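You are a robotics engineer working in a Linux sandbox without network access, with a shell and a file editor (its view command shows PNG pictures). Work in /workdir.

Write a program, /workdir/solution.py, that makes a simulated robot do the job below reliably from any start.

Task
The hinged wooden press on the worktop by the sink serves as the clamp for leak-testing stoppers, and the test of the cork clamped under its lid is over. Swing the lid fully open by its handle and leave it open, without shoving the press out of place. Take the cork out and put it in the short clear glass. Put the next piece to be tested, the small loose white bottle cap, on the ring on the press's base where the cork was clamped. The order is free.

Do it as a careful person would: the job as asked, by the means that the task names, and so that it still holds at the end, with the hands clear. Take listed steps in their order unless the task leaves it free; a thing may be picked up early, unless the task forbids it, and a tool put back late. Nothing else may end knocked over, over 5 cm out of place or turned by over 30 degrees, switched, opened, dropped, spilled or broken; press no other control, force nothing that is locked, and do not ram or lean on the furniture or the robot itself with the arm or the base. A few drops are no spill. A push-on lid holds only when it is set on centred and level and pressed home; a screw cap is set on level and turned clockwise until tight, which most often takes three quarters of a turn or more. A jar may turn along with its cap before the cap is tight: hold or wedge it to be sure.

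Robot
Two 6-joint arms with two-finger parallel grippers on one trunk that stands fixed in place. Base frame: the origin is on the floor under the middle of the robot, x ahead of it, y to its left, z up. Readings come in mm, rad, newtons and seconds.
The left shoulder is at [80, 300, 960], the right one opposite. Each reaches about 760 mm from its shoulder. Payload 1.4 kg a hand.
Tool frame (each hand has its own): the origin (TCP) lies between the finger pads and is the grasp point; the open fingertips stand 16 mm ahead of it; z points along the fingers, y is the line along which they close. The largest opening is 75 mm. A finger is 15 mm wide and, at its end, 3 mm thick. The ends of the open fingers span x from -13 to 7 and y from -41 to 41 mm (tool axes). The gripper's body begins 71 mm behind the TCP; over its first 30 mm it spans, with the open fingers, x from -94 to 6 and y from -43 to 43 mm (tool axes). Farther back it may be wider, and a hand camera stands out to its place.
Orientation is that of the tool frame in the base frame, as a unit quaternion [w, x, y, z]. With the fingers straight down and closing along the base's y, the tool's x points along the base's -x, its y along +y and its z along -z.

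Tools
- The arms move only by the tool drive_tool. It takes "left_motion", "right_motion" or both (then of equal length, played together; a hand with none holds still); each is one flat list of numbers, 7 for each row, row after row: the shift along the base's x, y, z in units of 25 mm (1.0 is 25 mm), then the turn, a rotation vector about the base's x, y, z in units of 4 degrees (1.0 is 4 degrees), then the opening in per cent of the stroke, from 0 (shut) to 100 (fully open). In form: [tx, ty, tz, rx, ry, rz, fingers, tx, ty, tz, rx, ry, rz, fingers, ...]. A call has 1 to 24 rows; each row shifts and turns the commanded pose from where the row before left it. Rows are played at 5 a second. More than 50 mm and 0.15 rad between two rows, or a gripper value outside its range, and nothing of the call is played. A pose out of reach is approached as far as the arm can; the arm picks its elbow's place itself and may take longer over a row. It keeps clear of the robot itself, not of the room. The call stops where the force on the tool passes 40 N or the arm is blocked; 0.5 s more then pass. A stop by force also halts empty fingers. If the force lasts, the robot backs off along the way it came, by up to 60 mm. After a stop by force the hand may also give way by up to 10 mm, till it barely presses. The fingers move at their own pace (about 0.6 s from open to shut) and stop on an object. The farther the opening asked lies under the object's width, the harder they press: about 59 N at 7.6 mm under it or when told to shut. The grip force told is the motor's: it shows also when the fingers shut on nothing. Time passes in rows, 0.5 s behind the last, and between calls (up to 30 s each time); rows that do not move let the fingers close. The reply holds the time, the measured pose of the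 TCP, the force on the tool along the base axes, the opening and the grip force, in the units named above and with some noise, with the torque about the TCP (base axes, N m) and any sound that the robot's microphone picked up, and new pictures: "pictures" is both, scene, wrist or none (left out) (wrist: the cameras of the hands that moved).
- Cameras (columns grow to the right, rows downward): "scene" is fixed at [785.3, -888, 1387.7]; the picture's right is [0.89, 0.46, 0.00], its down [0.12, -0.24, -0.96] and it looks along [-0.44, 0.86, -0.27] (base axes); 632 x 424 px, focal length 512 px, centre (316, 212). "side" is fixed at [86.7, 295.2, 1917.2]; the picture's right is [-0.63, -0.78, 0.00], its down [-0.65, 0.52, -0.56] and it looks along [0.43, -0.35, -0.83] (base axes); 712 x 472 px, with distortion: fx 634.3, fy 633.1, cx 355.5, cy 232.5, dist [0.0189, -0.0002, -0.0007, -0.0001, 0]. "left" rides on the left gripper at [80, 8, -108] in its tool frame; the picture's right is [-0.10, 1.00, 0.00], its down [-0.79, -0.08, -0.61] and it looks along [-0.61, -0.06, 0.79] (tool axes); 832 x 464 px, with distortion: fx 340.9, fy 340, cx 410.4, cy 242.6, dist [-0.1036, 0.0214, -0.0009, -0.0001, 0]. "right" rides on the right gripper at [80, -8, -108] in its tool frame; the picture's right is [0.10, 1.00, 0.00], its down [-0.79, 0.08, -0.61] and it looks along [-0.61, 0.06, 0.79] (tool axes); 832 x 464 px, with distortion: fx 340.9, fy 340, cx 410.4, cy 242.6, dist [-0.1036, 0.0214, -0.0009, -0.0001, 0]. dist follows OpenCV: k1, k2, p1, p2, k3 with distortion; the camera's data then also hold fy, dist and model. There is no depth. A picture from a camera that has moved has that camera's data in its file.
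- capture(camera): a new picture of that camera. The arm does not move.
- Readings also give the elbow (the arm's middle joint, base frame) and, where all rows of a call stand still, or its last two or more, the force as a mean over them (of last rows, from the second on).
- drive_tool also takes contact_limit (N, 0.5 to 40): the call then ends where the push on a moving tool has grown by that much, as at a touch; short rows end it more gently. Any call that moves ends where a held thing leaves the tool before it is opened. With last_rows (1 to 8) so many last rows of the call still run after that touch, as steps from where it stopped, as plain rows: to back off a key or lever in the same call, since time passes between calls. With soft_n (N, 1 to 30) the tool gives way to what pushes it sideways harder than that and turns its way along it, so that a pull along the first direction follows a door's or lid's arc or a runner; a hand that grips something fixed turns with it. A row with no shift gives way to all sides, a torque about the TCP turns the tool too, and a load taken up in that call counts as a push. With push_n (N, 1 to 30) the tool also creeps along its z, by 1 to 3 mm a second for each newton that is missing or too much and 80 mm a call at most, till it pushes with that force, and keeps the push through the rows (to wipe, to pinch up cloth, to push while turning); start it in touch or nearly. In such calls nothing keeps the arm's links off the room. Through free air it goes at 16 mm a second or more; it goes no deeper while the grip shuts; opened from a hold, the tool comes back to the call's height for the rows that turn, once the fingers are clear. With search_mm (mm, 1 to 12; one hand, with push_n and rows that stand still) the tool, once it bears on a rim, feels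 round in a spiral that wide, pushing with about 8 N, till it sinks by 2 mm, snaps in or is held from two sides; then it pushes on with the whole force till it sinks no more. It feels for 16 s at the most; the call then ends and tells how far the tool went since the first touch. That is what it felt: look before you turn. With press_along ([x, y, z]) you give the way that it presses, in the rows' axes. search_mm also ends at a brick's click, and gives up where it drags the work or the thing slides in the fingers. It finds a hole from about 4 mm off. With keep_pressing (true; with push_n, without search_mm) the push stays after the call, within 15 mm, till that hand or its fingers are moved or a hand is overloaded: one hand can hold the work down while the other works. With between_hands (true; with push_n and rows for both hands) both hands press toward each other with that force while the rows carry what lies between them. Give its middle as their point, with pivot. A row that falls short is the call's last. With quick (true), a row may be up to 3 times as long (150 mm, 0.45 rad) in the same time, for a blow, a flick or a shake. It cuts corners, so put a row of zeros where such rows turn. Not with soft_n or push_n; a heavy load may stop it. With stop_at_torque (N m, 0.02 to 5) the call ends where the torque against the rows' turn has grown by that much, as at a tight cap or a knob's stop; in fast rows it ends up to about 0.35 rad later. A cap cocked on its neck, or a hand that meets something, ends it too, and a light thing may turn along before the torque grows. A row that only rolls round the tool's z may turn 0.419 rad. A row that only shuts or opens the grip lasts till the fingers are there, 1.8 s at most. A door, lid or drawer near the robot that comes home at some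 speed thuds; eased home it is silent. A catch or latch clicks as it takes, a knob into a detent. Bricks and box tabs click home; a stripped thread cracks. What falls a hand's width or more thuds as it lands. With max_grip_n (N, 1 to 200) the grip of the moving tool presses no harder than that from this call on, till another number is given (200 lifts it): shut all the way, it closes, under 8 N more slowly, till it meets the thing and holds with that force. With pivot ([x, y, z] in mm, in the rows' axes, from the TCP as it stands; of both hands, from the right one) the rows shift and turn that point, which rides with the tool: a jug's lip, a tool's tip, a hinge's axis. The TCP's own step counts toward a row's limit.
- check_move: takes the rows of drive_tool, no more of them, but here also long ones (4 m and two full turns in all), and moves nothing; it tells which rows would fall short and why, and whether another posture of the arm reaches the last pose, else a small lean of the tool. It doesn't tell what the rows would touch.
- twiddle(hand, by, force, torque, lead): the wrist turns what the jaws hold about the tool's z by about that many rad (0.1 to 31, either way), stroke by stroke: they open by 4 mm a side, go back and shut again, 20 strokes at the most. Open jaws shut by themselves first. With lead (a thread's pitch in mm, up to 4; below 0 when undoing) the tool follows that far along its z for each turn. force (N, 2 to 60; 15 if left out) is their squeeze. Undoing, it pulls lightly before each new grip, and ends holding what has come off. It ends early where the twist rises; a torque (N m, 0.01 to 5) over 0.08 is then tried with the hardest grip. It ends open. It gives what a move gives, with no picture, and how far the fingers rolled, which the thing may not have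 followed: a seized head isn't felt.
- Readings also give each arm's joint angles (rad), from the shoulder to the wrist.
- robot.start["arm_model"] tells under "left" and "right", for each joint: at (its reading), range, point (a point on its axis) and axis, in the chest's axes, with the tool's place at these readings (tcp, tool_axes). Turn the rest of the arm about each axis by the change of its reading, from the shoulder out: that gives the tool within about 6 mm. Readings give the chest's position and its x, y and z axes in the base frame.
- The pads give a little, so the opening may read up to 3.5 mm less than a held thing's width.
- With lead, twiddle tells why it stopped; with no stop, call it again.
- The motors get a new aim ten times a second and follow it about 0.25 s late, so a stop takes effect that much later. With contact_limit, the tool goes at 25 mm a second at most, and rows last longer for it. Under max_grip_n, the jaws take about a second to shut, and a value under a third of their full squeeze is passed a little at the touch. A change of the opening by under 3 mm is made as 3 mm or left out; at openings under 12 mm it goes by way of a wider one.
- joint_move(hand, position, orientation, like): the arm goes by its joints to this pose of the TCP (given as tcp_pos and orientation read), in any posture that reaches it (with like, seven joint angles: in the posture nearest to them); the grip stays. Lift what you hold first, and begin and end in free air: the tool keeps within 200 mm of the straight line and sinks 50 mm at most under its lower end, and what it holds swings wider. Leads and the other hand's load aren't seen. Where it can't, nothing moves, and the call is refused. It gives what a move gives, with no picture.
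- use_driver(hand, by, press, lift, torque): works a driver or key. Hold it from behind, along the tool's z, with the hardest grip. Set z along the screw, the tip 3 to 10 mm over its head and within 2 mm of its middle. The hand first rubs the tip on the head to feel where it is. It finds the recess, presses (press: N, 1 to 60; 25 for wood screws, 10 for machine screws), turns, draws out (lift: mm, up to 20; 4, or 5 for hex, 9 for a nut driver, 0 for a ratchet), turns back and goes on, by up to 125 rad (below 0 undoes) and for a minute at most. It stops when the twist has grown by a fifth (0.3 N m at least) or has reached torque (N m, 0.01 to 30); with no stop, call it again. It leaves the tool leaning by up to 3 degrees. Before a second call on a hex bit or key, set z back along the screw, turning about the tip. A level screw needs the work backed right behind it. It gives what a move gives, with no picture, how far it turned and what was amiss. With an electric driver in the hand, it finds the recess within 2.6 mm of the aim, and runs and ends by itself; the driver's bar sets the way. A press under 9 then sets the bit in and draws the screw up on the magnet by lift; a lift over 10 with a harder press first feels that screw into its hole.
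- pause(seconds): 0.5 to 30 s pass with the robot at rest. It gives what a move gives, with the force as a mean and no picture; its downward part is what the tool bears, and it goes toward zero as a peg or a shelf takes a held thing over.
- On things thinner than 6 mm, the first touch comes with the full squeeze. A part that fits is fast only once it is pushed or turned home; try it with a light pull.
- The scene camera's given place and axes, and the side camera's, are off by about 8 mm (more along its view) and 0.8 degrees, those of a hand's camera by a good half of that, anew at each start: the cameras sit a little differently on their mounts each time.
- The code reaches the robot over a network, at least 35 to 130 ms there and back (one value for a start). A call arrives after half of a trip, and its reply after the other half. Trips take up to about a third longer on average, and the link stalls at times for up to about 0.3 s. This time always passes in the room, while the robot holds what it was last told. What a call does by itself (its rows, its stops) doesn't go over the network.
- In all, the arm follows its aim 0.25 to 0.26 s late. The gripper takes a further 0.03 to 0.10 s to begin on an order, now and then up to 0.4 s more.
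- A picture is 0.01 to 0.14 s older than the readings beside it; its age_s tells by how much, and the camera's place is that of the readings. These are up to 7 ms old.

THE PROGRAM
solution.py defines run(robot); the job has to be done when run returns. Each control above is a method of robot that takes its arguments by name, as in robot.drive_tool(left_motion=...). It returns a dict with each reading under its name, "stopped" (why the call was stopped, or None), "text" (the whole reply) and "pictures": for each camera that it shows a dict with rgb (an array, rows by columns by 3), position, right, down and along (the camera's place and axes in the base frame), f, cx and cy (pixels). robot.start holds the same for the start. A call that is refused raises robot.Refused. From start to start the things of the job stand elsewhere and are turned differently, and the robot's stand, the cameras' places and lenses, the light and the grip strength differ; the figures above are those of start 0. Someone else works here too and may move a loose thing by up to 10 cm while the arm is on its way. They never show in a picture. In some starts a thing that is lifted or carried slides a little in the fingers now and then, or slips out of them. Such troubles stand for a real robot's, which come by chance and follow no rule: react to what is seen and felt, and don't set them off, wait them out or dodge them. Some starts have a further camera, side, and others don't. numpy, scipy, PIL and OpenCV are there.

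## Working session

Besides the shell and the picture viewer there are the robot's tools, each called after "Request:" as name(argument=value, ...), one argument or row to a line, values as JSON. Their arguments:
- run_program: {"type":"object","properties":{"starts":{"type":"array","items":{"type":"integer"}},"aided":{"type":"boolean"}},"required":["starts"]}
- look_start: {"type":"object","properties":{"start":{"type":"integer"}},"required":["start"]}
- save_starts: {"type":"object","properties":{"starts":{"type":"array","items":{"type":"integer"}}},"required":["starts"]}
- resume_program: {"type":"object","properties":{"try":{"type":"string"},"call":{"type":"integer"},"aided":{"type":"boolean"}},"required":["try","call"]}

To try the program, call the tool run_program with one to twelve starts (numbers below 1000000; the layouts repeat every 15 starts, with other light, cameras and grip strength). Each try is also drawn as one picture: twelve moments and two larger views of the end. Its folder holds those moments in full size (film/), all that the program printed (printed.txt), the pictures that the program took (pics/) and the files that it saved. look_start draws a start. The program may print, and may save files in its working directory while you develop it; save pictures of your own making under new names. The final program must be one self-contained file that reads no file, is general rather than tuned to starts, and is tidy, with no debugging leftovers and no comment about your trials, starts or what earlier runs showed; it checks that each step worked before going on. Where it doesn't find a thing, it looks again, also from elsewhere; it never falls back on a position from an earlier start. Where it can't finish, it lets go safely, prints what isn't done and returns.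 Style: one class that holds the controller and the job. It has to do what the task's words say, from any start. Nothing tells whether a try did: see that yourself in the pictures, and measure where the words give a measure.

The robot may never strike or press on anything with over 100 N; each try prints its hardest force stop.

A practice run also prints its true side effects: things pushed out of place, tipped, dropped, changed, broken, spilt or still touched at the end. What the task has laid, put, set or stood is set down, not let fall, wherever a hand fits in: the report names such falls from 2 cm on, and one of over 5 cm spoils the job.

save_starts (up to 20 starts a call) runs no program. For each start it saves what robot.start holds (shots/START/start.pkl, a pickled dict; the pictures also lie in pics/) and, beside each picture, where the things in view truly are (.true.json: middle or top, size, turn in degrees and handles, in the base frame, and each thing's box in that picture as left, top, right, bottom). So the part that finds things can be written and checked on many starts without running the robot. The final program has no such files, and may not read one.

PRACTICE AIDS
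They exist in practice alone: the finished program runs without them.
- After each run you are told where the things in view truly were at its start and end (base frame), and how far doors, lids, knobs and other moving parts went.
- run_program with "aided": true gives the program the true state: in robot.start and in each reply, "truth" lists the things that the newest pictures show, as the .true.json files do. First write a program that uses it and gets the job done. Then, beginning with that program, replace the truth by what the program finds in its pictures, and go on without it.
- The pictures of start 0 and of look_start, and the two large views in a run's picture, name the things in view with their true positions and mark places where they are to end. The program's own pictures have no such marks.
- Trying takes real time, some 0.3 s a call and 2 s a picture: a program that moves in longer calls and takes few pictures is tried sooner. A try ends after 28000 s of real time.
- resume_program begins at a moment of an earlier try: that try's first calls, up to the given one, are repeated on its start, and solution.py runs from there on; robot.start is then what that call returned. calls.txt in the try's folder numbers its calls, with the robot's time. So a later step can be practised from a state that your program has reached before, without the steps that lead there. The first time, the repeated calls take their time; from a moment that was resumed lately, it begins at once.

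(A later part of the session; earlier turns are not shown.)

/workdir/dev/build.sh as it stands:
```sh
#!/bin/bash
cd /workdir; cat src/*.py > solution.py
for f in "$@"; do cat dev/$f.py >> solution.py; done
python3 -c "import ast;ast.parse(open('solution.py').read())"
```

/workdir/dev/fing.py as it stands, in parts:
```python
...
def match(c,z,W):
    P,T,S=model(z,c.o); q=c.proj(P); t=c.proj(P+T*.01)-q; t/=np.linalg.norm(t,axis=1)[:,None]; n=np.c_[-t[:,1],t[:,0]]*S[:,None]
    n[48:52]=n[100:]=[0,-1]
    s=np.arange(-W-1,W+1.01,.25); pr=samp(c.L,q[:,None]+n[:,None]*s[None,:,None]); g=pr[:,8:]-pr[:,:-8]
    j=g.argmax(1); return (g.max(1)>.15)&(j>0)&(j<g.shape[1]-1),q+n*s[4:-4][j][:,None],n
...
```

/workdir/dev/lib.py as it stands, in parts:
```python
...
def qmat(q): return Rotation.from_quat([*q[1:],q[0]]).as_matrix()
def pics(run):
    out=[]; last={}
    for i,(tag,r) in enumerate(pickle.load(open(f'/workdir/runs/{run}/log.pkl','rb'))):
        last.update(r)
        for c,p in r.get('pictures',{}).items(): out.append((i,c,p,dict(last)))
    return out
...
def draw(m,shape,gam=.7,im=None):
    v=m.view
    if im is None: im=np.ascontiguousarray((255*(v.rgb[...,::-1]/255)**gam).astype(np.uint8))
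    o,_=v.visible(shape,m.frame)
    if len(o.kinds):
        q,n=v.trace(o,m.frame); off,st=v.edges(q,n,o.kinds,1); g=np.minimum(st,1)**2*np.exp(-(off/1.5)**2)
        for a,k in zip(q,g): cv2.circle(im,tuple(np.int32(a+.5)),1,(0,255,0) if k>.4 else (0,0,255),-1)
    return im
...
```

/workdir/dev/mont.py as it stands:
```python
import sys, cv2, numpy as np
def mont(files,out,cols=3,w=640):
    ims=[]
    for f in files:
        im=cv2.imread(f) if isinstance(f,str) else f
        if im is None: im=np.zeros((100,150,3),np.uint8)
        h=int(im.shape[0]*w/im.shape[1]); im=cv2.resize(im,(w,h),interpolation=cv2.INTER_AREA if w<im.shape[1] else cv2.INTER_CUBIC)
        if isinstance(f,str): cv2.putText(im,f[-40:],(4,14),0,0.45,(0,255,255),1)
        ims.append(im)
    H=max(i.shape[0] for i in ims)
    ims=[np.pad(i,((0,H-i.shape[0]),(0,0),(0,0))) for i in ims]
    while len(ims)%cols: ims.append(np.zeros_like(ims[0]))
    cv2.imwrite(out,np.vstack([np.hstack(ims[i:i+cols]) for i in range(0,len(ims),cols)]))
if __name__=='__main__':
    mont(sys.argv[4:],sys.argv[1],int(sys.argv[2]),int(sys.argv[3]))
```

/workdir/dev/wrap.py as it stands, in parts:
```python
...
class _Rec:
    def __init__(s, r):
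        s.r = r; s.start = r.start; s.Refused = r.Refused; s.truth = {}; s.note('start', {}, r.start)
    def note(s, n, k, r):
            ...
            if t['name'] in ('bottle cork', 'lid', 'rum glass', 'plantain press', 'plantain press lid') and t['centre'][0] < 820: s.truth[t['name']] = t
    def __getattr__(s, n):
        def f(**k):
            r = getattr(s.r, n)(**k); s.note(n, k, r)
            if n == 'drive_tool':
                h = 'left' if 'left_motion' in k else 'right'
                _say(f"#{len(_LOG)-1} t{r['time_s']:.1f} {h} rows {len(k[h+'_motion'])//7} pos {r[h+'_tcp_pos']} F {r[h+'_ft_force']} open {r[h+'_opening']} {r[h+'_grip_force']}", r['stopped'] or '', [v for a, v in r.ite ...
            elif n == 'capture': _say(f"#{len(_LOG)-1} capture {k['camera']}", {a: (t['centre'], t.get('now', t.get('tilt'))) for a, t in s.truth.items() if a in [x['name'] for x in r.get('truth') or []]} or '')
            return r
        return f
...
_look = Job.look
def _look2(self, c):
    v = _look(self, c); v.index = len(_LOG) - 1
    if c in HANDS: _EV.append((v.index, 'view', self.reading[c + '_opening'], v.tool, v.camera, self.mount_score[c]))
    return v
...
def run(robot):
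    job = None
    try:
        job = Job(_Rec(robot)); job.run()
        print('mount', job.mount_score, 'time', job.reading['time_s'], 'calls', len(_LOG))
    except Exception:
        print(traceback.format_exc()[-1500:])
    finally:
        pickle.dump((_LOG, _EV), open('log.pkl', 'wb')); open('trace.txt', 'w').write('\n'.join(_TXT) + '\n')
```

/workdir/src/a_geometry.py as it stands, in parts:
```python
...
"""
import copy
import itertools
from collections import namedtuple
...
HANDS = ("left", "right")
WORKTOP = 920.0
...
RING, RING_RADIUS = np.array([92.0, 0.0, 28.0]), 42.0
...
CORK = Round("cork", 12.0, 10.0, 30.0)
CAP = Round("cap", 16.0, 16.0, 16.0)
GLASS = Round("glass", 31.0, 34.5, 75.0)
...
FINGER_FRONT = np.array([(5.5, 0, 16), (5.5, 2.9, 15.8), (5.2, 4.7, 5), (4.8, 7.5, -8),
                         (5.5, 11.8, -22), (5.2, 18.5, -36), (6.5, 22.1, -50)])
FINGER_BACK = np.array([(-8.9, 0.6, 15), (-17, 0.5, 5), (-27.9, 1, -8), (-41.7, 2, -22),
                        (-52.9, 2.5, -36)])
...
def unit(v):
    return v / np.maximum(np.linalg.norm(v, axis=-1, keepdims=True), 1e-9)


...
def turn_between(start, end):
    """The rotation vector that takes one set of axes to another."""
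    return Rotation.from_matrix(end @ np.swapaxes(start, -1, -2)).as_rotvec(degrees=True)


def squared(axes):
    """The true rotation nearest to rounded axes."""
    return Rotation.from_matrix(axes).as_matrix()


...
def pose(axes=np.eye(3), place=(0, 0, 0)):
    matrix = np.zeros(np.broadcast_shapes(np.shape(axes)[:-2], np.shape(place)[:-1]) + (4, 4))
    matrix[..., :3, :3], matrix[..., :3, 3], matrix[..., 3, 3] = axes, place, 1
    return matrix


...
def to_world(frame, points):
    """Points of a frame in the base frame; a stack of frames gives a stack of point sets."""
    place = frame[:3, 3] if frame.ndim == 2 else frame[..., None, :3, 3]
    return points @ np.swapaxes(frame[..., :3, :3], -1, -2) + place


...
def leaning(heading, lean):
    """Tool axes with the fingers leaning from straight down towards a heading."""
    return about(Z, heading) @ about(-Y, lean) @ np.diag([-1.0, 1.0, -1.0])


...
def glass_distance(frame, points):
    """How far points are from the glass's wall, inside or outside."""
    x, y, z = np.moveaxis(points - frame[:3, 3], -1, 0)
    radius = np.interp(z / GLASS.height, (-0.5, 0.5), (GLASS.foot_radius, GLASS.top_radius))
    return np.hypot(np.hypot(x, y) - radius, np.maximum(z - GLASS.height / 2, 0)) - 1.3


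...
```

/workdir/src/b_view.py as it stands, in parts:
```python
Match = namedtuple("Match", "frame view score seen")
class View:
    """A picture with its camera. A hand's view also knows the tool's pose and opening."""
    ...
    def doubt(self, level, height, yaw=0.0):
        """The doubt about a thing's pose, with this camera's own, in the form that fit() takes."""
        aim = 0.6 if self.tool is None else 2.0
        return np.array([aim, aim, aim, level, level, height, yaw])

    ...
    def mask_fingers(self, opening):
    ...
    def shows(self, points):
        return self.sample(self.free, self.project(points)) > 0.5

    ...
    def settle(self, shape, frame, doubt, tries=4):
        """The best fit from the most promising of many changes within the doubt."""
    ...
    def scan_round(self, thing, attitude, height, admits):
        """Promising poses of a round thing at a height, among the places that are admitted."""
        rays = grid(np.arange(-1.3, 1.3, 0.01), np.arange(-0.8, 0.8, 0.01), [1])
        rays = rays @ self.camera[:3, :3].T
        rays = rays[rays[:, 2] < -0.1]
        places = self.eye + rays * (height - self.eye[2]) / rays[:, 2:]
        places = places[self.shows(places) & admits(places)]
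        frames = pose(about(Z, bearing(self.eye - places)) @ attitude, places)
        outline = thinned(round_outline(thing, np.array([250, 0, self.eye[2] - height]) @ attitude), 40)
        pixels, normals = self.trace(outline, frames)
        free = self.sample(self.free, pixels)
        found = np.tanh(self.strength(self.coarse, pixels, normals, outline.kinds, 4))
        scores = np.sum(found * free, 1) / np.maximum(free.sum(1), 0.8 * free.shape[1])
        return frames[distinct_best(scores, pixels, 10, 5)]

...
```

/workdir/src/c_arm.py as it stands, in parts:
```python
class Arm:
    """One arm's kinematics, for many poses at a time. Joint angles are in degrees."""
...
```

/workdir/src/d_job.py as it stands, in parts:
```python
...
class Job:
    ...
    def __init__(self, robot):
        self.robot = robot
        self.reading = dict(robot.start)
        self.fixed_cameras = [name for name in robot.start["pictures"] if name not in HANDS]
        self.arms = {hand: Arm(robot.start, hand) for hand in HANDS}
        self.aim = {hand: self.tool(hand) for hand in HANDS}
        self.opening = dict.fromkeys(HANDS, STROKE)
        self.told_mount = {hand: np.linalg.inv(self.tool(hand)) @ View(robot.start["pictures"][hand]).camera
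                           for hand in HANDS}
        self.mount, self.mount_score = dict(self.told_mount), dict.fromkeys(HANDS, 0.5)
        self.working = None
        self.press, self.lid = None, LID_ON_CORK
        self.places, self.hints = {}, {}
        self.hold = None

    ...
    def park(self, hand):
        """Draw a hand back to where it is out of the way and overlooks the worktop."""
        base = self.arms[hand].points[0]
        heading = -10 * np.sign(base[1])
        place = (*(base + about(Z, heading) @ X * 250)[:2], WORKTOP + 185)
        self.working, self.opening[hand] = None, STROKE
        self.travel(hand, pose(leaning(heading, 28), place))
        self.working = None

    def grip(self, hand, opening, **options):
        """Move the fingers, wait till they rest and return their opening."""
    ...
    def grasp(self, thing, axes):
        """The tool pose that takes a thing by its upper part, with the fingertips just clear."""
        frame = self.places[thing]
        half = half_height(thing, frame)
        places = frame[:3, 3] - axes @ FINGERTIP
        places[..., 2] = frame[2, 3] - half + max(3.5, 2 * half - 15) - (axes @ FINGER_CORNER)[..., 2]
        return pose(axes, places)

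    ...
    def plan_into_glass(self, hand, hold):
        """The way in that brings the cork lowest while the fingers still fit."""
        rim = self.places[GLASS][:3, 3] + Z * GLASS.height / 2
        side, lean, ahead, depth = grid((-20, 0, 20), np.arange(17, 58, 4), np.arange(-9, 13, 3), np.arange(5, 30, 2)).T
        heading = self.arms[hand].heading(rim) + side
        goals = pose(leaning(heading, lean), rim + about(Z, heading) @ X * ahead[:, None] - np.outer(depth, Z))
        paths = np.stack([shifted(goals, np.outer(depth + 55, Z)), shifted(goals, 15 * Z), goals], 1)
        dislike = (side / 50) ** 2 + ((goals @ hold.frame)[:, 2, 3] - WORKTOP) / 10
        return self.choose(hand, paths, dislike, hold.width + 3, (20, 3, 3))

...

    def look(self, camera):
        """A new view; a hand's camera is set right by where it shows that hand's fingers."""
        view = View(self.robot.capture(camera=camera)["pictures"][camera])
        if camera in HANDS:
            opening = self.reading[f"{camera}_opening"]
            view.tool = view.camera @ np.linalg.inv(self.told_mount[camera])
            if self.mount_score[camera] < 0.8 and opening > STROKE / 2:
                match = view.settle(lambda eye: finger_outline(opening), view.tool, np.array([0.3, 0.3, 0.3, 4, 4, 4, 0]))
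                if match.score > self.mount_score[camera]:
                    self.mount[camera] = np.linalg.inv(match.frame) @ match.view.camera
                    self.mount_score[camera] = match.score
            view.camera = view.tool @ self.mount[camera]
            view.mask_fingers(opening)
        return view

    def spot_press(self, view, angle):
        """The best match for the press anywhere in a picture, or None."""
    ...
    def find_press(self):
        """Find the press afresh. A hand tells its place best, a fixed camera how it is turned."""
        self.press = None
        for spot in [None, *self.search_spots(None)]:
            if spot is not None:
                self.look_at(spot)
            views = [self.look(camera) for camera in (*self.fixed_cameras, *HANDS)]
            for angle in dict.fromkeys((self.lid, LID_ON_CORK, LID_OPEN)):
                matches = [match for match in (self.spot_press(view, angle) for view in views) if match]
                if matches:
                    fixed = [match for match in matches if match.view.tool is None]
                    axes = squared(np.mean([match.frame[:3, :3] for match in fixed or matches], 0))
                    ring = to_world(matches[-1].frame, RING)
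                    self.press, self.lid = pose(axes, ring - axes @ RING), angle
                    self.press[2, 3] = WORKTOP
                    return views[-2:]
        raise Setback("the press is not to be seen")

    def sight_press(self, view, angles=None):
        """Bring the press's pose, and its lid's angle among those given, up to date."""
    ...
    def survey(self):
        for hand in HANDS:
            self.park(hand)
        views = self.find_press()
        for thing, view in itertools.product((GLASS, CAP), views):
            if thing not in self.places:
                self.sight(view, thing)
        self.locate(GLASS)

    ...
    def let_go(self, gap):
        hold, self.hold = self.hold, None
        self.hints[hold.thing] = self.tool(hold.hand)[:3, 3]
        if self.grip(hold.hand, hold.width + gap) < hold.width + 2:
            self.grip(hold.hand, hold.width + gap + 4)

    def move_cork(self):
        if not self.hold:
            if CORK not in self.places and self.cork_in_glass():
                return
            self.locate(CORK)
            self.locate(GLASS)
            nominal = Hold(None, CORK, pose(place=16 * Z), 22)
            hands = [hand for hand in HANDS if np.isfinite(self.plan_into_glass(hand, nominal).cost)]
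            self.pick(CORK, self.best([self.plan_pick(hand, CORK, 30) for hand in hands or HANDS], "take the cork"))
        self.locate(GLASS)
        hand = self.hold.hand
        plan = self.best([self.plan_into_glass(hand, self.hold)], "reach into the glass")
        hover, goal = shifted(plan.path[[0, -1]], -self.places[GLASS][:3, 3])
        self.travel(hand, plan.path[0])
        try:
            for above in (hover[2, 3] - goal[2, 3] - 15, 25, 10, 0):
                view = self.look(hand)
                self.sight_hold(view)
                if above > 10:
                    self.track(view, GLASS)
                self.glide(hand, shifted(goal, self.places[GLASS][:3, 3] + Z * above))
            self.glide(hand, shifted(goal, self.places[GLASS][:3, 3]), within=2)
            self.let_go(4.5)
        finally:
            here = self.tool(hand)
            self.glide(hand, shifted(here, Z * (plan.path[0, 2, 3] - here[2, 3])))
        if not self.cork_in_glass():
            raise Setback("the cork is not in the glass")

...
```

```bash
cd /workdir; cut -c1-230 runs/006_start4/trace.txt | head -120
```

```text
#1 t1.7 left rows 5 pos [306.1, 257.0, 1104.9] F [3.8, 0.7, 4.4] open 75.0 0.0  
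#2 t4.0 right rows 8 pos [305.2, -258.0, 1101.5] F [-2.7, 0.5, -3.7] open 75.0 0.0  
#3 capture scene {'plantain press lid': ([591.0, 6.0, 994.0], 14.5), 'bottle cork': ([597.0, 10.0, 963.0], 0), 'rum glass': ([427.0, 268.0, 958.0], 0), 'lid': ([520.0, -250.0, 928.0], 0), 'plantain press': ([562.0, -11.0, 948.0], 
#4 capture side {'plantain press lid': ([591.0, 6.0, 994.0], 14.5), 'bottle cork': ([597.0, 10.0, 963.0], 0), 'rum glass': ([427.0, 268.0, 958.0], 0), 'lid': ([520.0, -250.0, 928.0], 0), 'plantain press': ([562.0, -11.0, 948.0], 0
#5 capture left {'plantain press lid': ([591.0, 6.0, 994.0], 14.5), 'bottle cork': ([597.0, 10.0, 963.0], 0), 'rum glass': ([427.0, 268.0, 958.0], 0), 'lid': ([520.0, -250.0, 928.0], 0), 'plantain press': ([562.0, -11.0, 948.0], 0
#6 capture right {'plantain press lid': ([591.0, 6.0, 994.0], 14.5), 'bottle cork': ([597.0, 10.0, 963.0], 0), 'rum glass': ([427.0, 268.0, 958.0], 0), 'lid': ([520.0, -250.0, 928.0], 0), 'plantain press': ([562.0, -11.0, 948.0], 
    spot_press press #3 score 0.80 seen 1.00 at [682.3  61.8 926.6] up 1.0 yaw -150.2 [1.6s]
    spot_press press none [1.5s]
    spot_press press none [1.3s]
    spot_press press none [1.5s]
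    sight glass #5 score 0.78 seen 1.00 at [430.9 262.1 956.2] up 1.0 yaw 174.5 [0.3s]
    sight cap #5 score 0.57 seen 1.00 at [ 690.  -550.5  928.3] up 1.0 yaw 120.8 [0.6s]
    plan_swing left cost 0.70 goal [-87.3   2.4 245.1] lean 101 head 127 [0.4s]
    plan_swing right cost inf goal [-80.6  -3.  230.1] lean 85 head -88 [0.5s]
#7 t16.8 left rows 19 pos [439.2, -1.4, 1036.4] F [0.6, -1.3, 3.3] open 46.1 0.0  
#8 capture left {'plantain press lid': ([591.0, 6.0, 994.0], 14.5), 'bottle cork': ([597.0, 10.0, 963.0], 0), 'rum glass': ([427.0, 268.0, 958.0], 0), 'lid': ([520.0, -250.0, 928.0], 0), 'plantain press': ([562.0, -11.0, 948.0], 0
    sight_press press #8 score 0.72 seen 0.46 at [682.1  53.2 922.7] up 1.0 yaw -150.2 lid 14.5 [0.2s]
#9 t18.2 left rows 2 pos [452.2, -21.6, 1028.4] F [-4.2, 6.4, 0.9] open 46.1 0.0  
#10 capture left {'plantain press lid': ([591.0, 6.0, 994.0], 14.5), 'bottle cork': ([597.0, 10.0, 963.0], 0), 'rum glass': ([427.0, 268.0, 958.0], 0), 'lid': ([520.0, -250.0, 928.0], 0), 'plantain press': ([562.0, -11.0, 948.0], 
    sight_press press #10 score 0.70 seen 0.42 at [683.3  53.1 922.1] up 1.0 yaw -150.2 lid 14.5 [0.3s]
#11 t19.9 left rows 3 pos [477.7, -42.9, 1032.8] F [-5.2, 3.9, -1.0] open 46.1 0.2  
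#12 capture left {'plantain press lid': ([591.0, 6.0, 994.0], 14.5), 'bottle cork': ([597.0, 10.0, 963.0], 0), 'rum glass': ([427.0, 268.0, 958.0], 0), 'lid': ([520.0, -250.0, 928.0], 0), 'plantain press': ([562.0, -11.0, 948.0], 
    sight_press press #12 score 0.68 seen 0.41 at [683.5  55.9 922.5] up 1.0 yaw -150.2 lid 14.5 [0.2s]
#13 t21.4 left rows 2 pos [499.8, -52.4, 1028.0] F [-4.4, 3.6, -0.5] open 46.1 0.1  
#14 t24.1 left rows 2 pos [500.5, -52.3, 1027.7] F [-3.7, 3.3, -0.6] open 19.6 3.7  
#15 t25.2 left rows 2 pos [500.5, -52.3, 1027.6] F [-3.6, 3.3, 0.0] open 19.6 2.8  
#16 t26.6 left rows 4 pos [521.1, -44.3, 1071.2] F [-2.7, 1.1, -3.5] open 20.2 6.3  
#17 t28.5 left rows 4 pos [557.8, -18.3, 1126.5] F [-2.6, 0.9, -1.8] open 20.7 6.6  
#18 t29.9 left rows 4 pos [603.6, 5.3, 1161.2] F [-3.1, 0.1, -0.8] open 23.6 7.8  
#19 t31.5 left rows 4 pos [654.6, 35.3, 1182.0] F [3.8, -1.4, 0.6] open 26.7 6.5  
#20 t33.1 left rows 4 pos [709.9, 68.5, 1185.1] F [4.1, -1.3, 0.8] open 29.9 6.1  
#21 t34.7 left rows 4 pos [760.6, 100.0, 1173.5] F [-2.5, 0.9, 0.2] open 34.2 7.5  
#22 t35.9 left rows 2 pos [759.5, 99.2, 1178.1] F [-0.7, 0.5, 1.0] open 60.2 0.0  
#23 t37.5 left rows 5 pos [710.4, 123.0, 1159.2] F [11.9, -2.2, 2.4] open 60.2 0.1  
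    plan_look left cost 0.68 goal [ 507.2   61.5 1080.7] lean 40 head -28 [0.0s]
    plan_look right cost 0.68 goal [ 508.7  -44.  1080.7] lean 40 head 30 [0.0s]
#24 t41.2 left rows 15 pos [510.0, 60.7, 1071.7] F [-4.0, 2.0, -4.3] open 75.0 0.0  
#25 capture left {'plantain press lid': ([720.0, 81.0, 1050.0], 112.0), 'bottle cork': ([597.0, 10.0, 963.0], 0), 'rum glass': ([427.0, 268.0, 958.0], 0), 'lid': ([520.0, -250.0, 928.0], 0), 'plantain press': ([562.0, -10.0, 948.0
    sight_press press #25 score 0.74 seen 0.72 at [679.5  53.8 920.1] up 1.0 yaw -150.2 lid 112.0 [1.4s]
    plan_into_glass left cost 3.56 goal [427.9 262.4 968.7] lean 17 head -6 [0.7s]
    plan_into_glass right cost inf goal [423.7 256.7 988.7] lean 17 head 37 [1.2s]
    plan_pick left cost 0.65 goal [591.3  12.6 978.7] lean 42 head -28 [0.1s]
#26 t46.3 left rows 3 pos [549.4, 37.8, 1037.1] F [-2.6, 1.1, -0.5] open 60.0 0.1  
#27 capture left {'plantain press lid': ([720.0, 81.0, 1050.0], 112.0), 'bottle cork': ([597.0, 10.0, 963.0], 0), 'rum glass': ([427.0, 268.0, 958.0], 0), 'lid': ([520.0, -250.0, 928.0], 0), 'plantain press': ([562.0, -10.0, 948.0
    sight cork #27 score 0.89 seen 1.00 at [599.3   7.6 960.6] up 1.0 yaw 0.1 [0.1s]
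#28 t47.8 left rows 3 pos [563.4, 27.0, 1006.6] F [-10.7, 6.8, -5.1] open 60.0 0.0  
#29 capture left {'plantain press lid': ([720.0, 81.0, 1050.0], 112.0), 'bottle cork': ([597.0, 10.0, 963.0], 0), 'rum glass': ([427.0, 268.0, 958.0], 0), 'lid': ([520.0, -250.0, 928.0], 0), 'plantain press': ([562.0, -10.0, 948.0
    sight cork #29 score 0.93 seen 1.00 at [602.3   5.1 960.6] up 1.0 yaw 0.0 [0.1s]
#30 t49.0 left rows 2 pos [584.8, 14.3, 990.5] F [-11.4, 6.3, -4.5] open 60.0 0.0  
#31 capture left {'plantain press lid': ([720.0, 81.0, 1050.0], 112.0), 'bottle cork': ([597.0, 10.0, 963.0], 0), 'rum glass': ([427.0, 268.0, 958.0], 0), 'lid': ([520.0, -250.0, 928.0], 0), 'plantain press': ([562.0, -10.0, 948.0
    sight cork #31 score 0.91 seen 1.00 at [601.9   6.7 962. ] up 1.0 yaw -0.0 [0.0s]
#32 t50.3 left rows 2 pos [593.0, 9.8, 977.6] F [1.1, -0.7, 0.9] open 60.0 0.1  
#33 capture left {'plantain press lid': ([720.0, 81.0, 1050.0], 112.0), 'bottle cork': ([597.0, 10.0, 963.0], 0), 'rum glass': ([427.0, 268.0, 958.0], 0), 'lid': ([520.0, -250.0, 928.0], 0), 'plantain press': ([562.0, -10.0, 948.0
    sight cork #33 score 0.91 seen 1.00 at [601.9   7.6 963. ] up 1.0 yaw -0.0 [0.1s]
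#34 t51.4 left rows 1 pos [593.9, 11.7, 977.4] F [-5.8, 3.3, -3.0] open 60.0 0.0  
#35 t55.0 left rows 2 pos [594.3, 11.5, 976.4] F [6.1, -3.6, 2.7] open 21.9 16.6  
#36 t56.0 left rows 2 pos [594.4, 11.6, 976.0] F [0.7, -0.6, 0.7] open 21.9 17.3  
#37 t57.6 left rows 5 pos [553.2, 33.4, 1023.2] F [10.5, -5.0, 3.7] open 21.9 16.5  
    plan_into_glass left cost 3.53 goal [427.9 262.4 968.7] lean 17 head -6 [0.7s]
#38 t61.6 left rows 13 pos [430.3, 260.8, 1045.3] F [4.1, -0.8, 2.3] open 21.9 16.4  
#39 capture left {'plantain press lid': ([720.0, 81.0, 1050.0], 112.0), 'bottle cork': ([431.0, 260.0, 1035.0], 24), 'rum glass': ([427.0, 268.0, 958.0], 0), 'lid': ([520.0, -250.0, 928.0], 0), 'plantain press': ([562.0, -10.0, 94
    sight_hold cork #39 score 0.87 seen 0.58 at [ 434.9  260.1 1032.5] up 0.9 yaw 25.0 in tool [-0.8 -0.5 13.5] axis [-6.7 -0.  -7.5] [0.1s]
    sight glass #39 score 0.73 seen 1.00 at [429.8 268.5 954.9] up 1.0 yaw 174.5 [0.0s]
#40 t62.9 left rows 2 pos [425.0, 269.6, 1032.2] F [7.8, -2.0, 4.4] open 21.9 16.6  
#41 capture left {'plantain press lid': ([720.0, 81.0, 1050.0], 112.0), 'bottle cork': ([426.0, 268.0, 1022.0], 25), 'rum glass': ([427.0, 268.0, 958.0], 0), 'lid': ([520.0, -250.0, 928.0], 0), 'plantain press': ([562.0, -10.0, 94
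    sight_hold cork #41 score 0.89 seen 0.58 at [ 429.5  268.1 1019.1] up 0.9 yaw 25.1 in tool [-0.8 -0.6 13.5] axis [-6.7  0.  -7.4] [0.1s]
    sight glass #41 score 0.72 seen 0.88 at [429.6 268.8 955. ] up 1.0 yaw 174.5 [0.0s]
#42 t64.3 left rows 3 pos [426.8, 270.0, 992.9] F [4.7, -1.9, 2.1] open 21.9 17.1  
#43 capture left {'plantain press lid': ([720.0, 81.0, 1050.0], 112.0), 'bottle cork': ([428.0, 269.0, 983.0], 25), 'rum glass': ([427.0, 268.0, 958.0], 0), 'lid': ([520.0, -250.0, 928.0], 0), 'plantain press': ([562.0, -10.0, 948
    sight_hold cork #43 score 0.74 seen 0.56 at [431.8 269.3 982.3] up 0.9 yaw 25.0 in tool [-0.4 -0.  11.7] axis [-7.5  0.1 -6.6] [0.1s]
#44 t65.7 left rows 2 pos [425.8, 269.3, 977.3] F [5.2, -0.8, 1.6] open 21.9 16.7  
#45 capture left {'plantain press lid': ([720.0, 81.0, 1050.0], 112.0), 'bottle cork': ([427.0, 269.0, 967.0], 25), 'rum glass': ([427.0, 268.0, 958.0], 0), 'lid': ([520.0, -250.0, 928.0], 0), 'plantain press': ([562.0, -10.0, 948
    sight_hold cork #45 score 0.63 seen 0.58 at [426.9 268.9 965.5] up 0.8 yaw 27.1 in tool [ 0.9  0.  11.4] axis [-6.7  0.  -7.4] [0.1s]
#46 t66.7 left rows 1 pos [426.9, 268.8, 970.4] F [6.4, -0.7, 3.5] open 21.9 16.6  
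#47 t67.5 left rows 1 pos [426.5, 269.0, 967.7] F [4.5, -0.1, 2.7] open 21.9 17.1  
#48 t68.7 left rows 2 pos [426.2, 268.8, 967.9] F [1.3, -0.7, 1.8] open 23.3 0.1  
#49 t69.7 left rows 2 pos [426.2, 268.8, 967.9] F [0.7, 1.0, 0.7] open 23.3 0.1  
#50 t75.5 left rows 2 pos [426.5, 269.2, 968.1] F [-0.7, -0.2, 0.5] open 23.6 0.1  
#51 t76.5 left rows 2 pos [426.5, 269.2, 968.1] F [-1.2, 0.3, 0.1] open 23.8 0.0  
#52 t78.4 left rows 6 pos [423.7, 270.3, 1044.6] F [-8.5, -0.4, -6.6] open 30.3 1.3  
    plan_look left cost 0.47 goal [ 358.   274.8 1109.1] lean 25 head -5 [0.0s]
    plan_look right cost 0.77 goal [ 348.7  144.2 1103.5] lean 45 head 57 [0.0s]
#53 t79.8 left rows 3 pos [361.4, 274.8, 1109.2] F [2.5, 0.1, 1.8] open 74.6 0.1  
#54 capture left {'plantain press lid': ([720.0, 81.0, 1050.0], 112.0), 'bottle cork': ([490.0, 559.0, 935.0], 180), 'rum glass': ([418.0, 382.0, 954.0], 87), 'lid': ([520.0, -250.0, 928.0], 0), 'plantain press': ([562.0, -10.0, 9
    sight glass none [0.4s]
    cork_in_glass SETBACK the glass is not where it was
    plan_look left cost 0.36 goal [ 371.6  273.6 1079.7] lean 20 head -5 [0.0s]
    plan_look right cost 0.77 goal [ 348.7  144.2 1068.5] lean 45 head 57 [0.0s]
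#55 t81.4 left rows 1 pos [370.1, 273.7, 1082.4] F [-1.0, -0.9, 0.6] open 74.6 0.2  
#56 capture left {'plantain press lid': ([720.0, 81.0, 1050.0], 112.0), 'bottle cork': ([490.0, 559.0, 935.0], 180), 'rum glass': ([418.0, 382.0, 954.0], 87), 'lid': ([520.0, -250.0, 928.0], 0), 'plantain press': ([562.0, -10.0, 9
    sight glass none [0.4s]
    plan_look left cost 0.36 goal [ 372.4  257.8 1079.7] lean 20 head -8 [0.0s]
    plan_look right cost 0.77 goal [ 347.1  126.8 1068.5] lean 45 head 56 [0.0s]
#57 t82.9 left rows 1 pos [370.1, 259.3, 1079.0] F [-2.0, 0.9, -2.1] open 74.6 0.2  
#58 capture left {'plantain press lid': ([720.0, 81.0, 1050.0], 112.0), 'bottle cork': ([490.0, 559.0, 935.0], 180), 'rum glass': ([418.0, 382.0, 954.0], 87), 'lid': ([520.0, -250.0, 928.0], 0), 'plantain press': ([562.0, -10.0, 9
    sight glass #58 score 0.62 seen 1.00 at [ 701.9 -252.8  958. ] up 1.0 yaw 129.5 [0.4s]
    plan_look left cost 1.22 goal [ 531.3 -105.9 1088. ] lean 60 head -41 [0.0s]
    plan_look right cost 0.77 goal [ 582.  -261.6 1078.2] lean 45 head 4 [0.0s]
#59 t84.8 left rows 3 pos [306.0, 257.2, 1103.5] F [0.7, 1.0, -0.5] open 74.6 0.0  
#60 t87.5 right rows 9 pos [578.3, -261.4, 1080.4] F [-10.2, -0.3, -5.9] open 75.0 0.1  
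#61 capture right {'plantain press lid': ([720.0, 81.0, 1050.0], 112.0), 'bottle cork': ([490.0, 559.0, 935.0], 180), 'rum glass': ([418.0, 382.0, 954.0], 87), 'lid': ([520.0, -250.0, 928.0], 0), 'plantain press': ([562.0, -10.0, 
    sight glass none [0.3s]
    cork_in_glass SETBACK the glass is not where it was
    plan_look left cost 1.22 goal [ 531.3 -105.9 1050. ] lean 60 head -41 [0.0s]
    plan_look right cost 0.68 goal [ 592.9 -260.8 1050.2] lean 40 head 4 [0.0s]
#62 t89.0 right rows 1 pos [592.3, -260.4, 1053.8] F [2.3, 0.4, 1.0] open 75.0 0.0  
#63 capture right {'plantain press lid': ([720.0, 81.0, 1050.0], 112.0), 'bottle cork': ([490.0, 559.0, 935.0], 180), 'rum glass': ([418.0, 382.0, 954.0], 87), 'lid': ([520.0, -250.0, 928.0], 0), 'plantain press': ([562.0, -10.0, 
    sight glass none [0.3s]
    plan_look left cost 1.13 goal [ 468.  -100.8 1069.1] lean 55 head -44 [0.0s]
    plan_look right cost 0.52 goal [ 535.3 -257.6 1067.2] lean 30 head 5 [0.0s]
#64 t90.7 right rows 2 pos [536.3, -260.5, 1063.2] F [1.7, -0.3, -0.6] open 75.0 0.1  
#65 capture right {'plantain press lid': ([720.0, 81.0, 1050.0], 112.0), 'bottle cork': ([490.0, 559.0, 935.0], 180), 'rum glass': ([418.0, 382.0, 954.0], 87), 'lid': ([520.0, -250.0, 928.0], 0), 'plantain press': ([562.0, -10.0, 
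    sight glass none [0.3s]
    plan_look left cost inf goal [ 613.9 -376.  1042.2] lean 20 head -82 [0.0s]
    plan_look right cost 0.60 goal [ 524.7 -399.6 1059.3] lean 35 head -12 [0.0s]
#66 t93.0 right rows 5 pos [525.4, -400.3, 1054.8] F [0.8, -0.9, 1.3] open 75.0 0.0  
#67 capture right {'plantain press lid': ([720.0, 81.0, 1050.0], 112.0), 'bottle cork': ([490.0, 559.0, 935.0], 180), 'rum glass': ([418.0, 382.0, 954.0], 87), 'lid': ([520.0, -250.0, 928.0], 0), 'plantain press': ([562.0, -10.0, 
    sight glass #67 score 0.55 seen 1.00 at [ 794.3 -402.3  961.6] up 1.0 yaw 176.8 [0.3s]
    plan_look left cost inf goal [ 781.9 -359.6 1083.8] lean 20 head -74 [0.0s]
    plan_look right cost 0.93 goal [ 656.4 -383.1 1059.1] lean 55 head -8 [0.0s]
```

View /workdir/runs/006_start4/film.png

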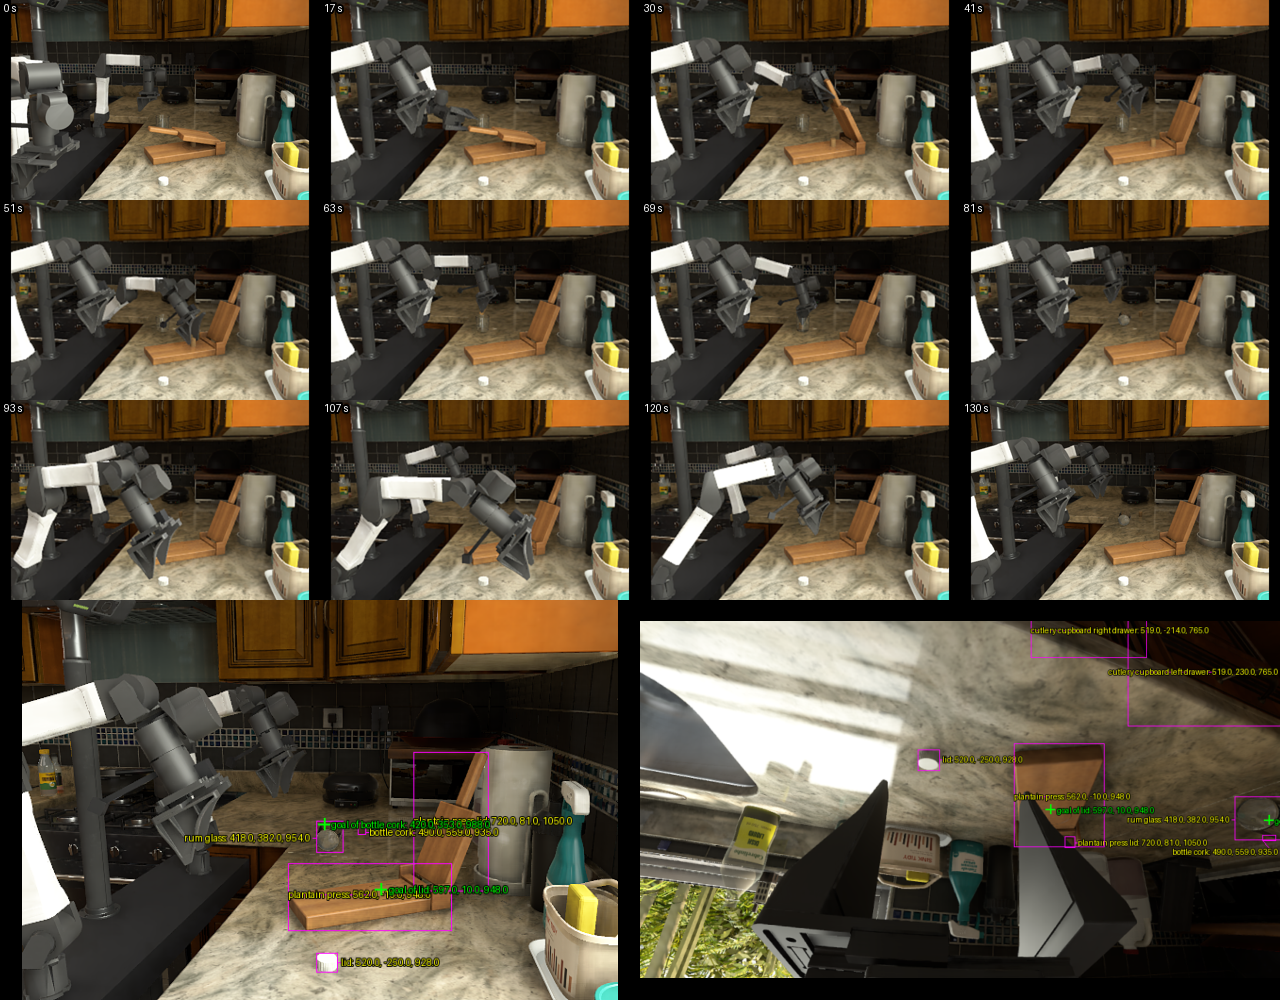

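```bash
cd /workdir/dev; cat >> lib.py <<'E'
class Run:
    def __init__(s,name):
        s.dir=glob.glob(f'/workdir/runs/{name}*')[0]; s.log,s.ev=pickle.load(open(s.dir+'/log.pkl','rb')); s.views={e[0]:e for e in s.ev if e[1]=='view'}
        s.caps=[i for i,(n,k,r) in enumerate(s.log) if n=='capture']
    def cam(s,i): return s.log[i][1]['camera']
    def view(s,i):
        p=dict(s.log[i][2]['pictures'][s.cam(i)]); p['rgb']=cv2.imdecode(p['rgb'],1); v=View(p)
        if i in s.views: _,_,v.opening,v.tool,v.camera,_=s.views[i]; v.mask_fingers(v.opening)
        return v
    def truth(s,i):
        T={}
        for n,k,r in s.log[:i+1]:
            for t in r.get('truth') or []:
                if t['centre'][0]<820: T[t['name']]=t
        return T
    def pic(s,i):
        v=s.view(i); im=np.ascontiguousarray((255*(v.rgb[...,::-1]/255)**.7).astype(np.uint8)); txt=f'{s.dir[-12:]} #{i}'
        for j,kind,extra,f,c,sc in s.ev:
            if j==i and kind!='view':
                w=copy.copy(v); w.camera=c; sh=partial(press_outline,extra) if kind=='press' else partial(round_outline,THING[kind])
                draw(Match(f,w,sc,1),sh,im=im); txt+=f' {kind} {sc:.2f}'
        cv2.putText(im,txt,(4,455 if im.shape[0]>460 else 20),0,.7,(0,255,255),2); return im
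THING=dict(cork=CORK,cap=CAP,glass=GLASS); TN={'bottle cork':CORK,'lid':CAP,'rum glass':GLASS}
E
cat > show.py <<'E'
from lib import *
ims=[]
for a in sys.argv[2:]:
    if ':' in a: r=Run(a.split(':')[0]); a=a.split(':')[1]
    ims+=[r.pic(i) for i in (r.caps if a=='' else [int(a)])]
c=int(sys.argv[1]); mont(ims,'m1.png',c,min(832,1900//c))
E
python3 show.py 2 006:5 6 41 43 45 54
cat > t8.py <<'E'
from lib import *
r=Run('006'); st=r.log[0][2]; a=Arm(st,'left')
G=pose(place=(429.6,268.8,955))
for i in (44,46,47,48,51):
    l=r.log[i][2]; T=pose(qmat(l['left_orientation']),l['left_tcp_pos']); o=l['left_opening']
    for nm,e in(('front',FINGER_FRONT[1:]),('back',FINGER_BACK)):
        P=np.vstack([np.linspace(p,q,20) for p,q in zip(e,e[1:])])+Y*o/2
        print(i,nm,[glass_distance(G,to_world(T,P*(1,s,1))).min().round(1) for s in(-1,1)],end=' ')
    print(T[:3,3],np.degrees(np.arccos(-T[2,2])).round(1),o)
for i in (41,43,45):
    v=r.view(i); m=v.settle(partial(round_outline,GLASS),G,v.doubt(3,3)); print(i,m.score,m.seen,m.frame[:3,3],turn_between(v.camera[:3,:3],m.view.camera[:3,:3]))
E
python3 t8.py
```

```text
44 front [np.float64(7.0), np.float64(7.0)] 44 back [np.float64(8.4), np.float64(8.3)] [425.8 269.3 977.3] 16.3 21.9
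46 front [np.float64(3.8), np.float64(4.4)] 46 back [np.float64(4.3), np.float64(4.6)] [426.9 268.8 970.4] 16.6 21.9
47 front [np.float64(2.4), np.float64(2.8)] 47 back [np.float64(3.5), np.float64(3.7)] [426.5 269.  967.7] 16.6 21.9
48 front [np.float64(1.6), np.float64(2.2)] 48 back [np.float64(3.7), np.float64(4.0)] [426.2 268.8 967.9] 16.9 23.3
51 front [np.float64(2.0), np.float64(1.9)] 51 back [np.float64(3.6), np.float64(3.6)] [426.5 269.2 968.1] 16.9 23.8
41 0.7206702697874663 0.875 [429.6 268.8 955. ] [-0.8  0.5  0. ]
43 0.7389000321091512 0.7083333333333334 [430.2 268.5 955.5] [-0.7  0.2  0. ]
45 0.6756493493895084 0.5 [430.  267.7 955.1] [-0.7 -0.   0. ]
```

View /workdir/dev/m1.png

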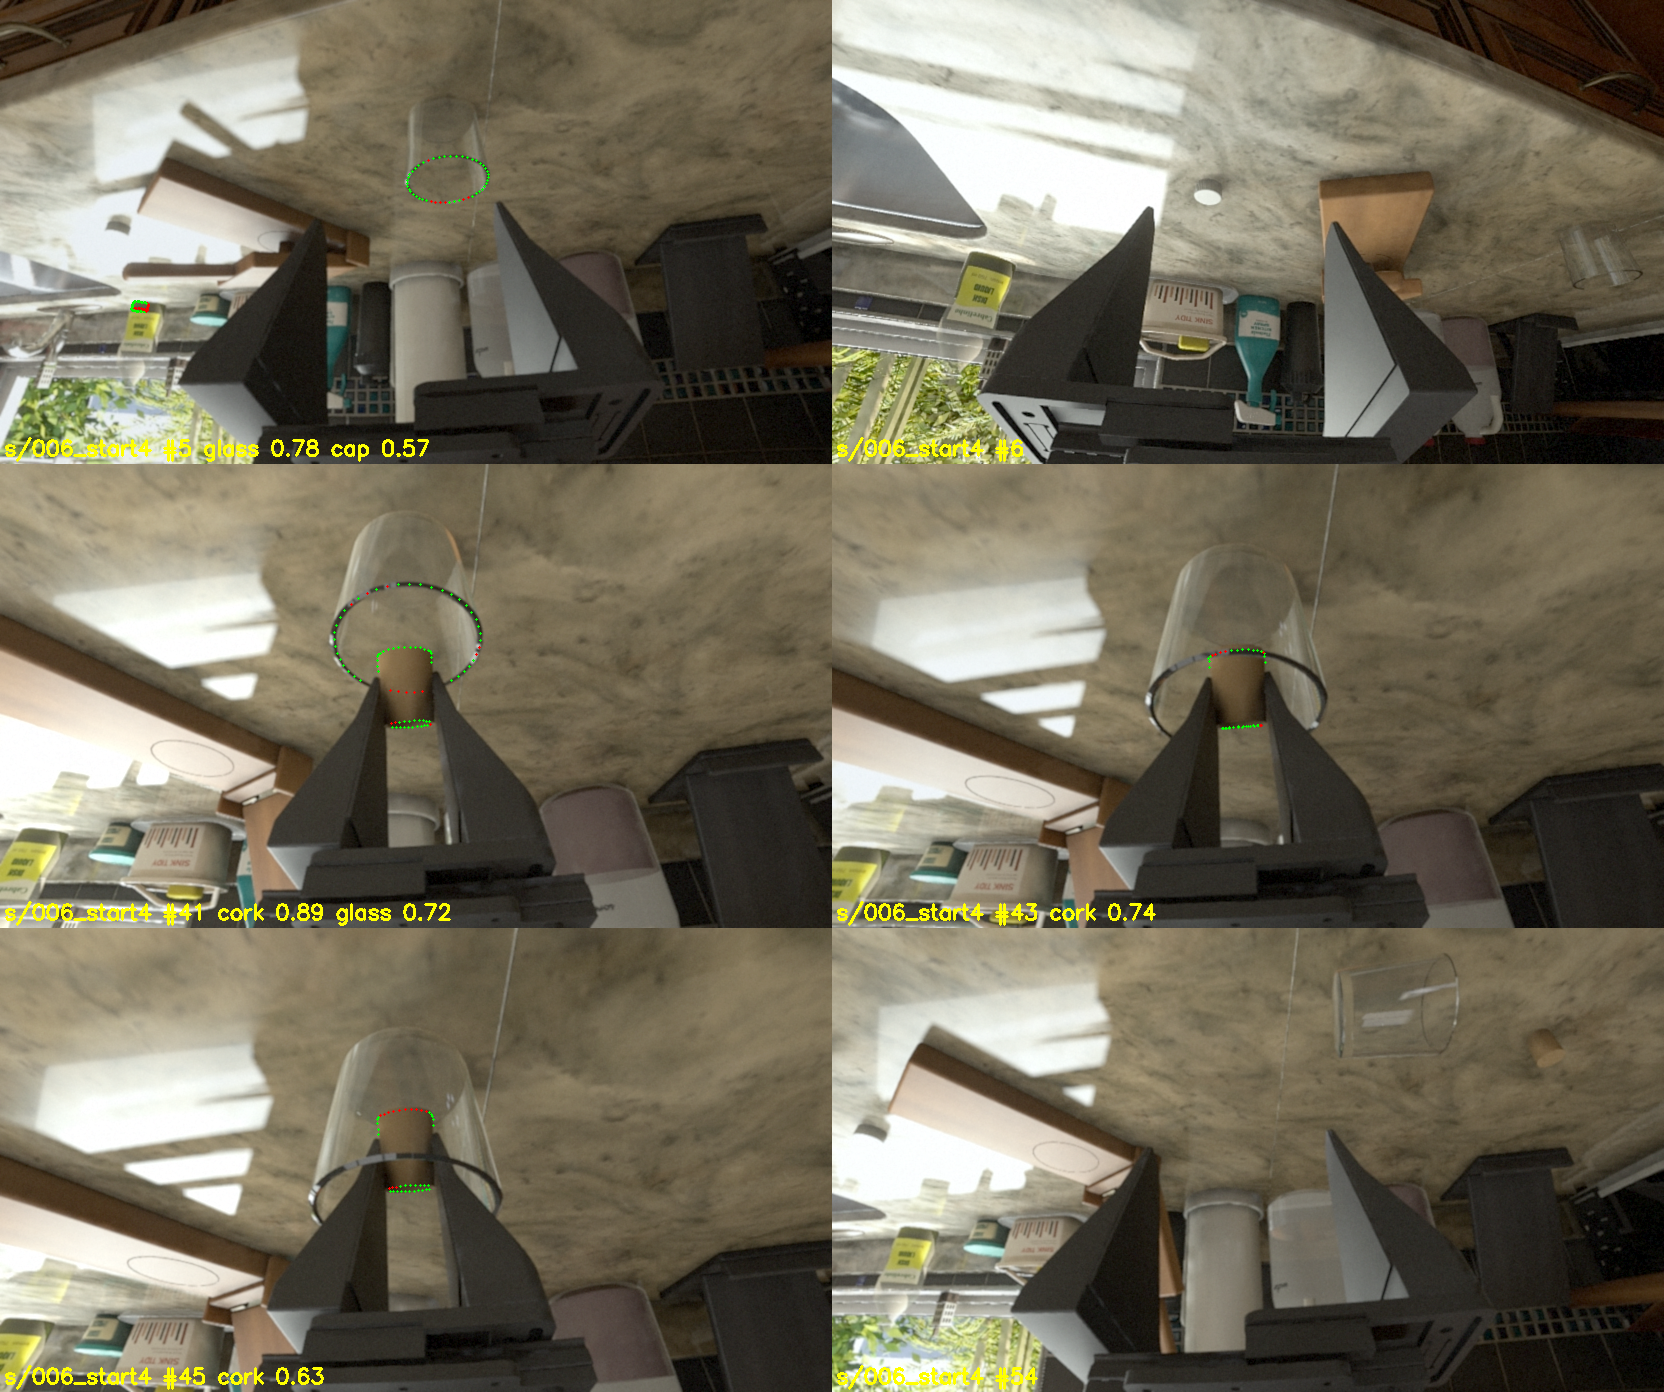

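```bash
cd /workdir; python3 - <<'E'
def sub(f,*pairs):
    s=open(f).read()
    for a,b in pairs:
        assert s.count(a)==1,(a,s.count(a)); s=s.replace(a,b)
    open(f,'w').write(s)
open('dev/sub.py','w').write('''def sub(f,*pairs):
    s=open('/workdir/'+f).read()
    for a,b in pairs:
        assert s.count(a)==1,(a,s.count(a)); s=s.replace(a,b)
    open('/workdir/'+f,'w').write(s)
''')
sub('src/a_geometry.py',("GLASS.height / 2, 0)) - 1.3","GLASS.height / 2, 0)) - 4"))
sub('src/b_view.py',("rays = rays[rays[:, 2] < -0.1]","rays = rays[unit(rays)[:, 2] < -0.25]"),
 ("places = places[self.shows(places) & admits(places)]","near = np.linalg.norm(places - self.eye, axis=1) < 520\n        places = places[near & self.shows(places) & admits(places)]"))
sub('src/d_job.py',
("leaning(heading, 28), place","leaning(heading, 36), place"),
("""        self.working = None
        self.press, self.lid""","""        for hand in HANDS:
            self.view(hand, robot.start)
        self.working = None
        self.press, self.lid"""),
('''    def look(self, camera):
        """A new view; a hand's camera is set right by where it shows that hand's fingers."""
        view = View(self.robot.capture(camera=camera)["pictures"][camera])
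''','''    def look(self, camera):
        return self.view(camera, self.robot.capture(camera=camera))

    def view(self, camera, reply):
        """A reply's picture; a hand's camera is set right by where it shows that hand's fingers."""
        view = View(reply["pictures"][camera])
'''),
("""                matches = [match for match in (self.spot_press(view, angle) for view in views) if match]
                if matches:
                    fixed = [match for match in matches if match.view.tool is None]
                    axes = squared(np.mean([match.frame[:3, :3] for match in fixed or matches], 0))
                    ring = to_world(matches[-1].frame, RING)
                    self.press, self.lid = pose(axes, ring - axes @ RING), angle
                    self.press[2, 3] = WORKTOP
                    return views[-2:]
""","""                for group in (views[:-2], views[-2:]):
                    matches = [match for match in (self.spot_press(view, angle) for view in group) if match]
                    if matches:
                        mean = np.mean([match.frame for match in matches], 0)
                        self.press = pose(squared(mean[:3, :3]), (*mean[:2, 3], WORKTOP))
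                        self.lid = angle
                        return views[-2:]
"""),
("""        views = self.find_press()
""","""        views = self.find_press()
        for view in views[::-1]:
            with contextlib.suppress(Setback):
                self.sight_press(view)
"""),
("""        if self.grip(hold.hand, hold.width + gap) < hold.width + 2:
            self.grip(hold.hand, hold.width + gap + 4)
""","""        self.grip(hold.hand, hold.width + gap)
"""),
("""            self.let_go(4.5)
""","""            width = self.hold.width
            self.let_go(3.5)
            self.grip(hand, width)  # fingers that bear on the wall would lift the glass
"""),
("max(3.5, 2 * half - 15)","max(3.5, 2 * half - 12.5)"),
("hold.width + 3, (20, 3, 3)","hold.width + 3.5, (20, 2, 2)"),
)
sub('src/a_geometry.py',("import copy\n","import contextlib\nimport copy\n"))
sub('dev/wrap.py',("{a: (t['centre'], t.get('now', t.get('tilt'))) for a, t in s.truth.items() if a in [x['name'] for x in r.get('truth') or []]} or '')",
"s.news())"),
("    def __getattr__(s, n):","""    def news(s):
        now = {a: (t['centre'], t.get('now', t.get('tilt'))) for a, t in s.truth.items()}
        out = {a: v for a, v in now.items() if s.said.get(a) != v}; s.said = now; return out or ''
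    def __getattr__(s, n):"""),("s.truth = {}; s.note","s.truth = {}; s.said = {}; s.note"),
("    v = _look(self, c); v.index","    v = _look(self, c); v.index"),
("print('mount', job.mount_score,","print('mount', np.round(list(job.mount_score.values()), 2) * 100,"))
E
dev/build.sh wrap; cd dev; python3 t7.py | grep -A1 glass | head -8
```

```text
glass left cost 3.57 goal [361.1 222.7 976. ] lean 17 head -14  0.6s
    cork [361.7 222.6 955.7]
glass left cost 3.64 goal [447.  230.5 976. ] lean 17 head -10  0.6s
    cork [447.7 230.4 955.7]
glass left cost 4.06 goal [567.  256.5 980. ] lean 33 head -5  0.7s
    cork [573.1 256.  960.6]
glass left cost 5.11 goal [656.  279.8 988. ] lean 49 head -2  0.9s
    cork [667.3 279.4 971.1]
```

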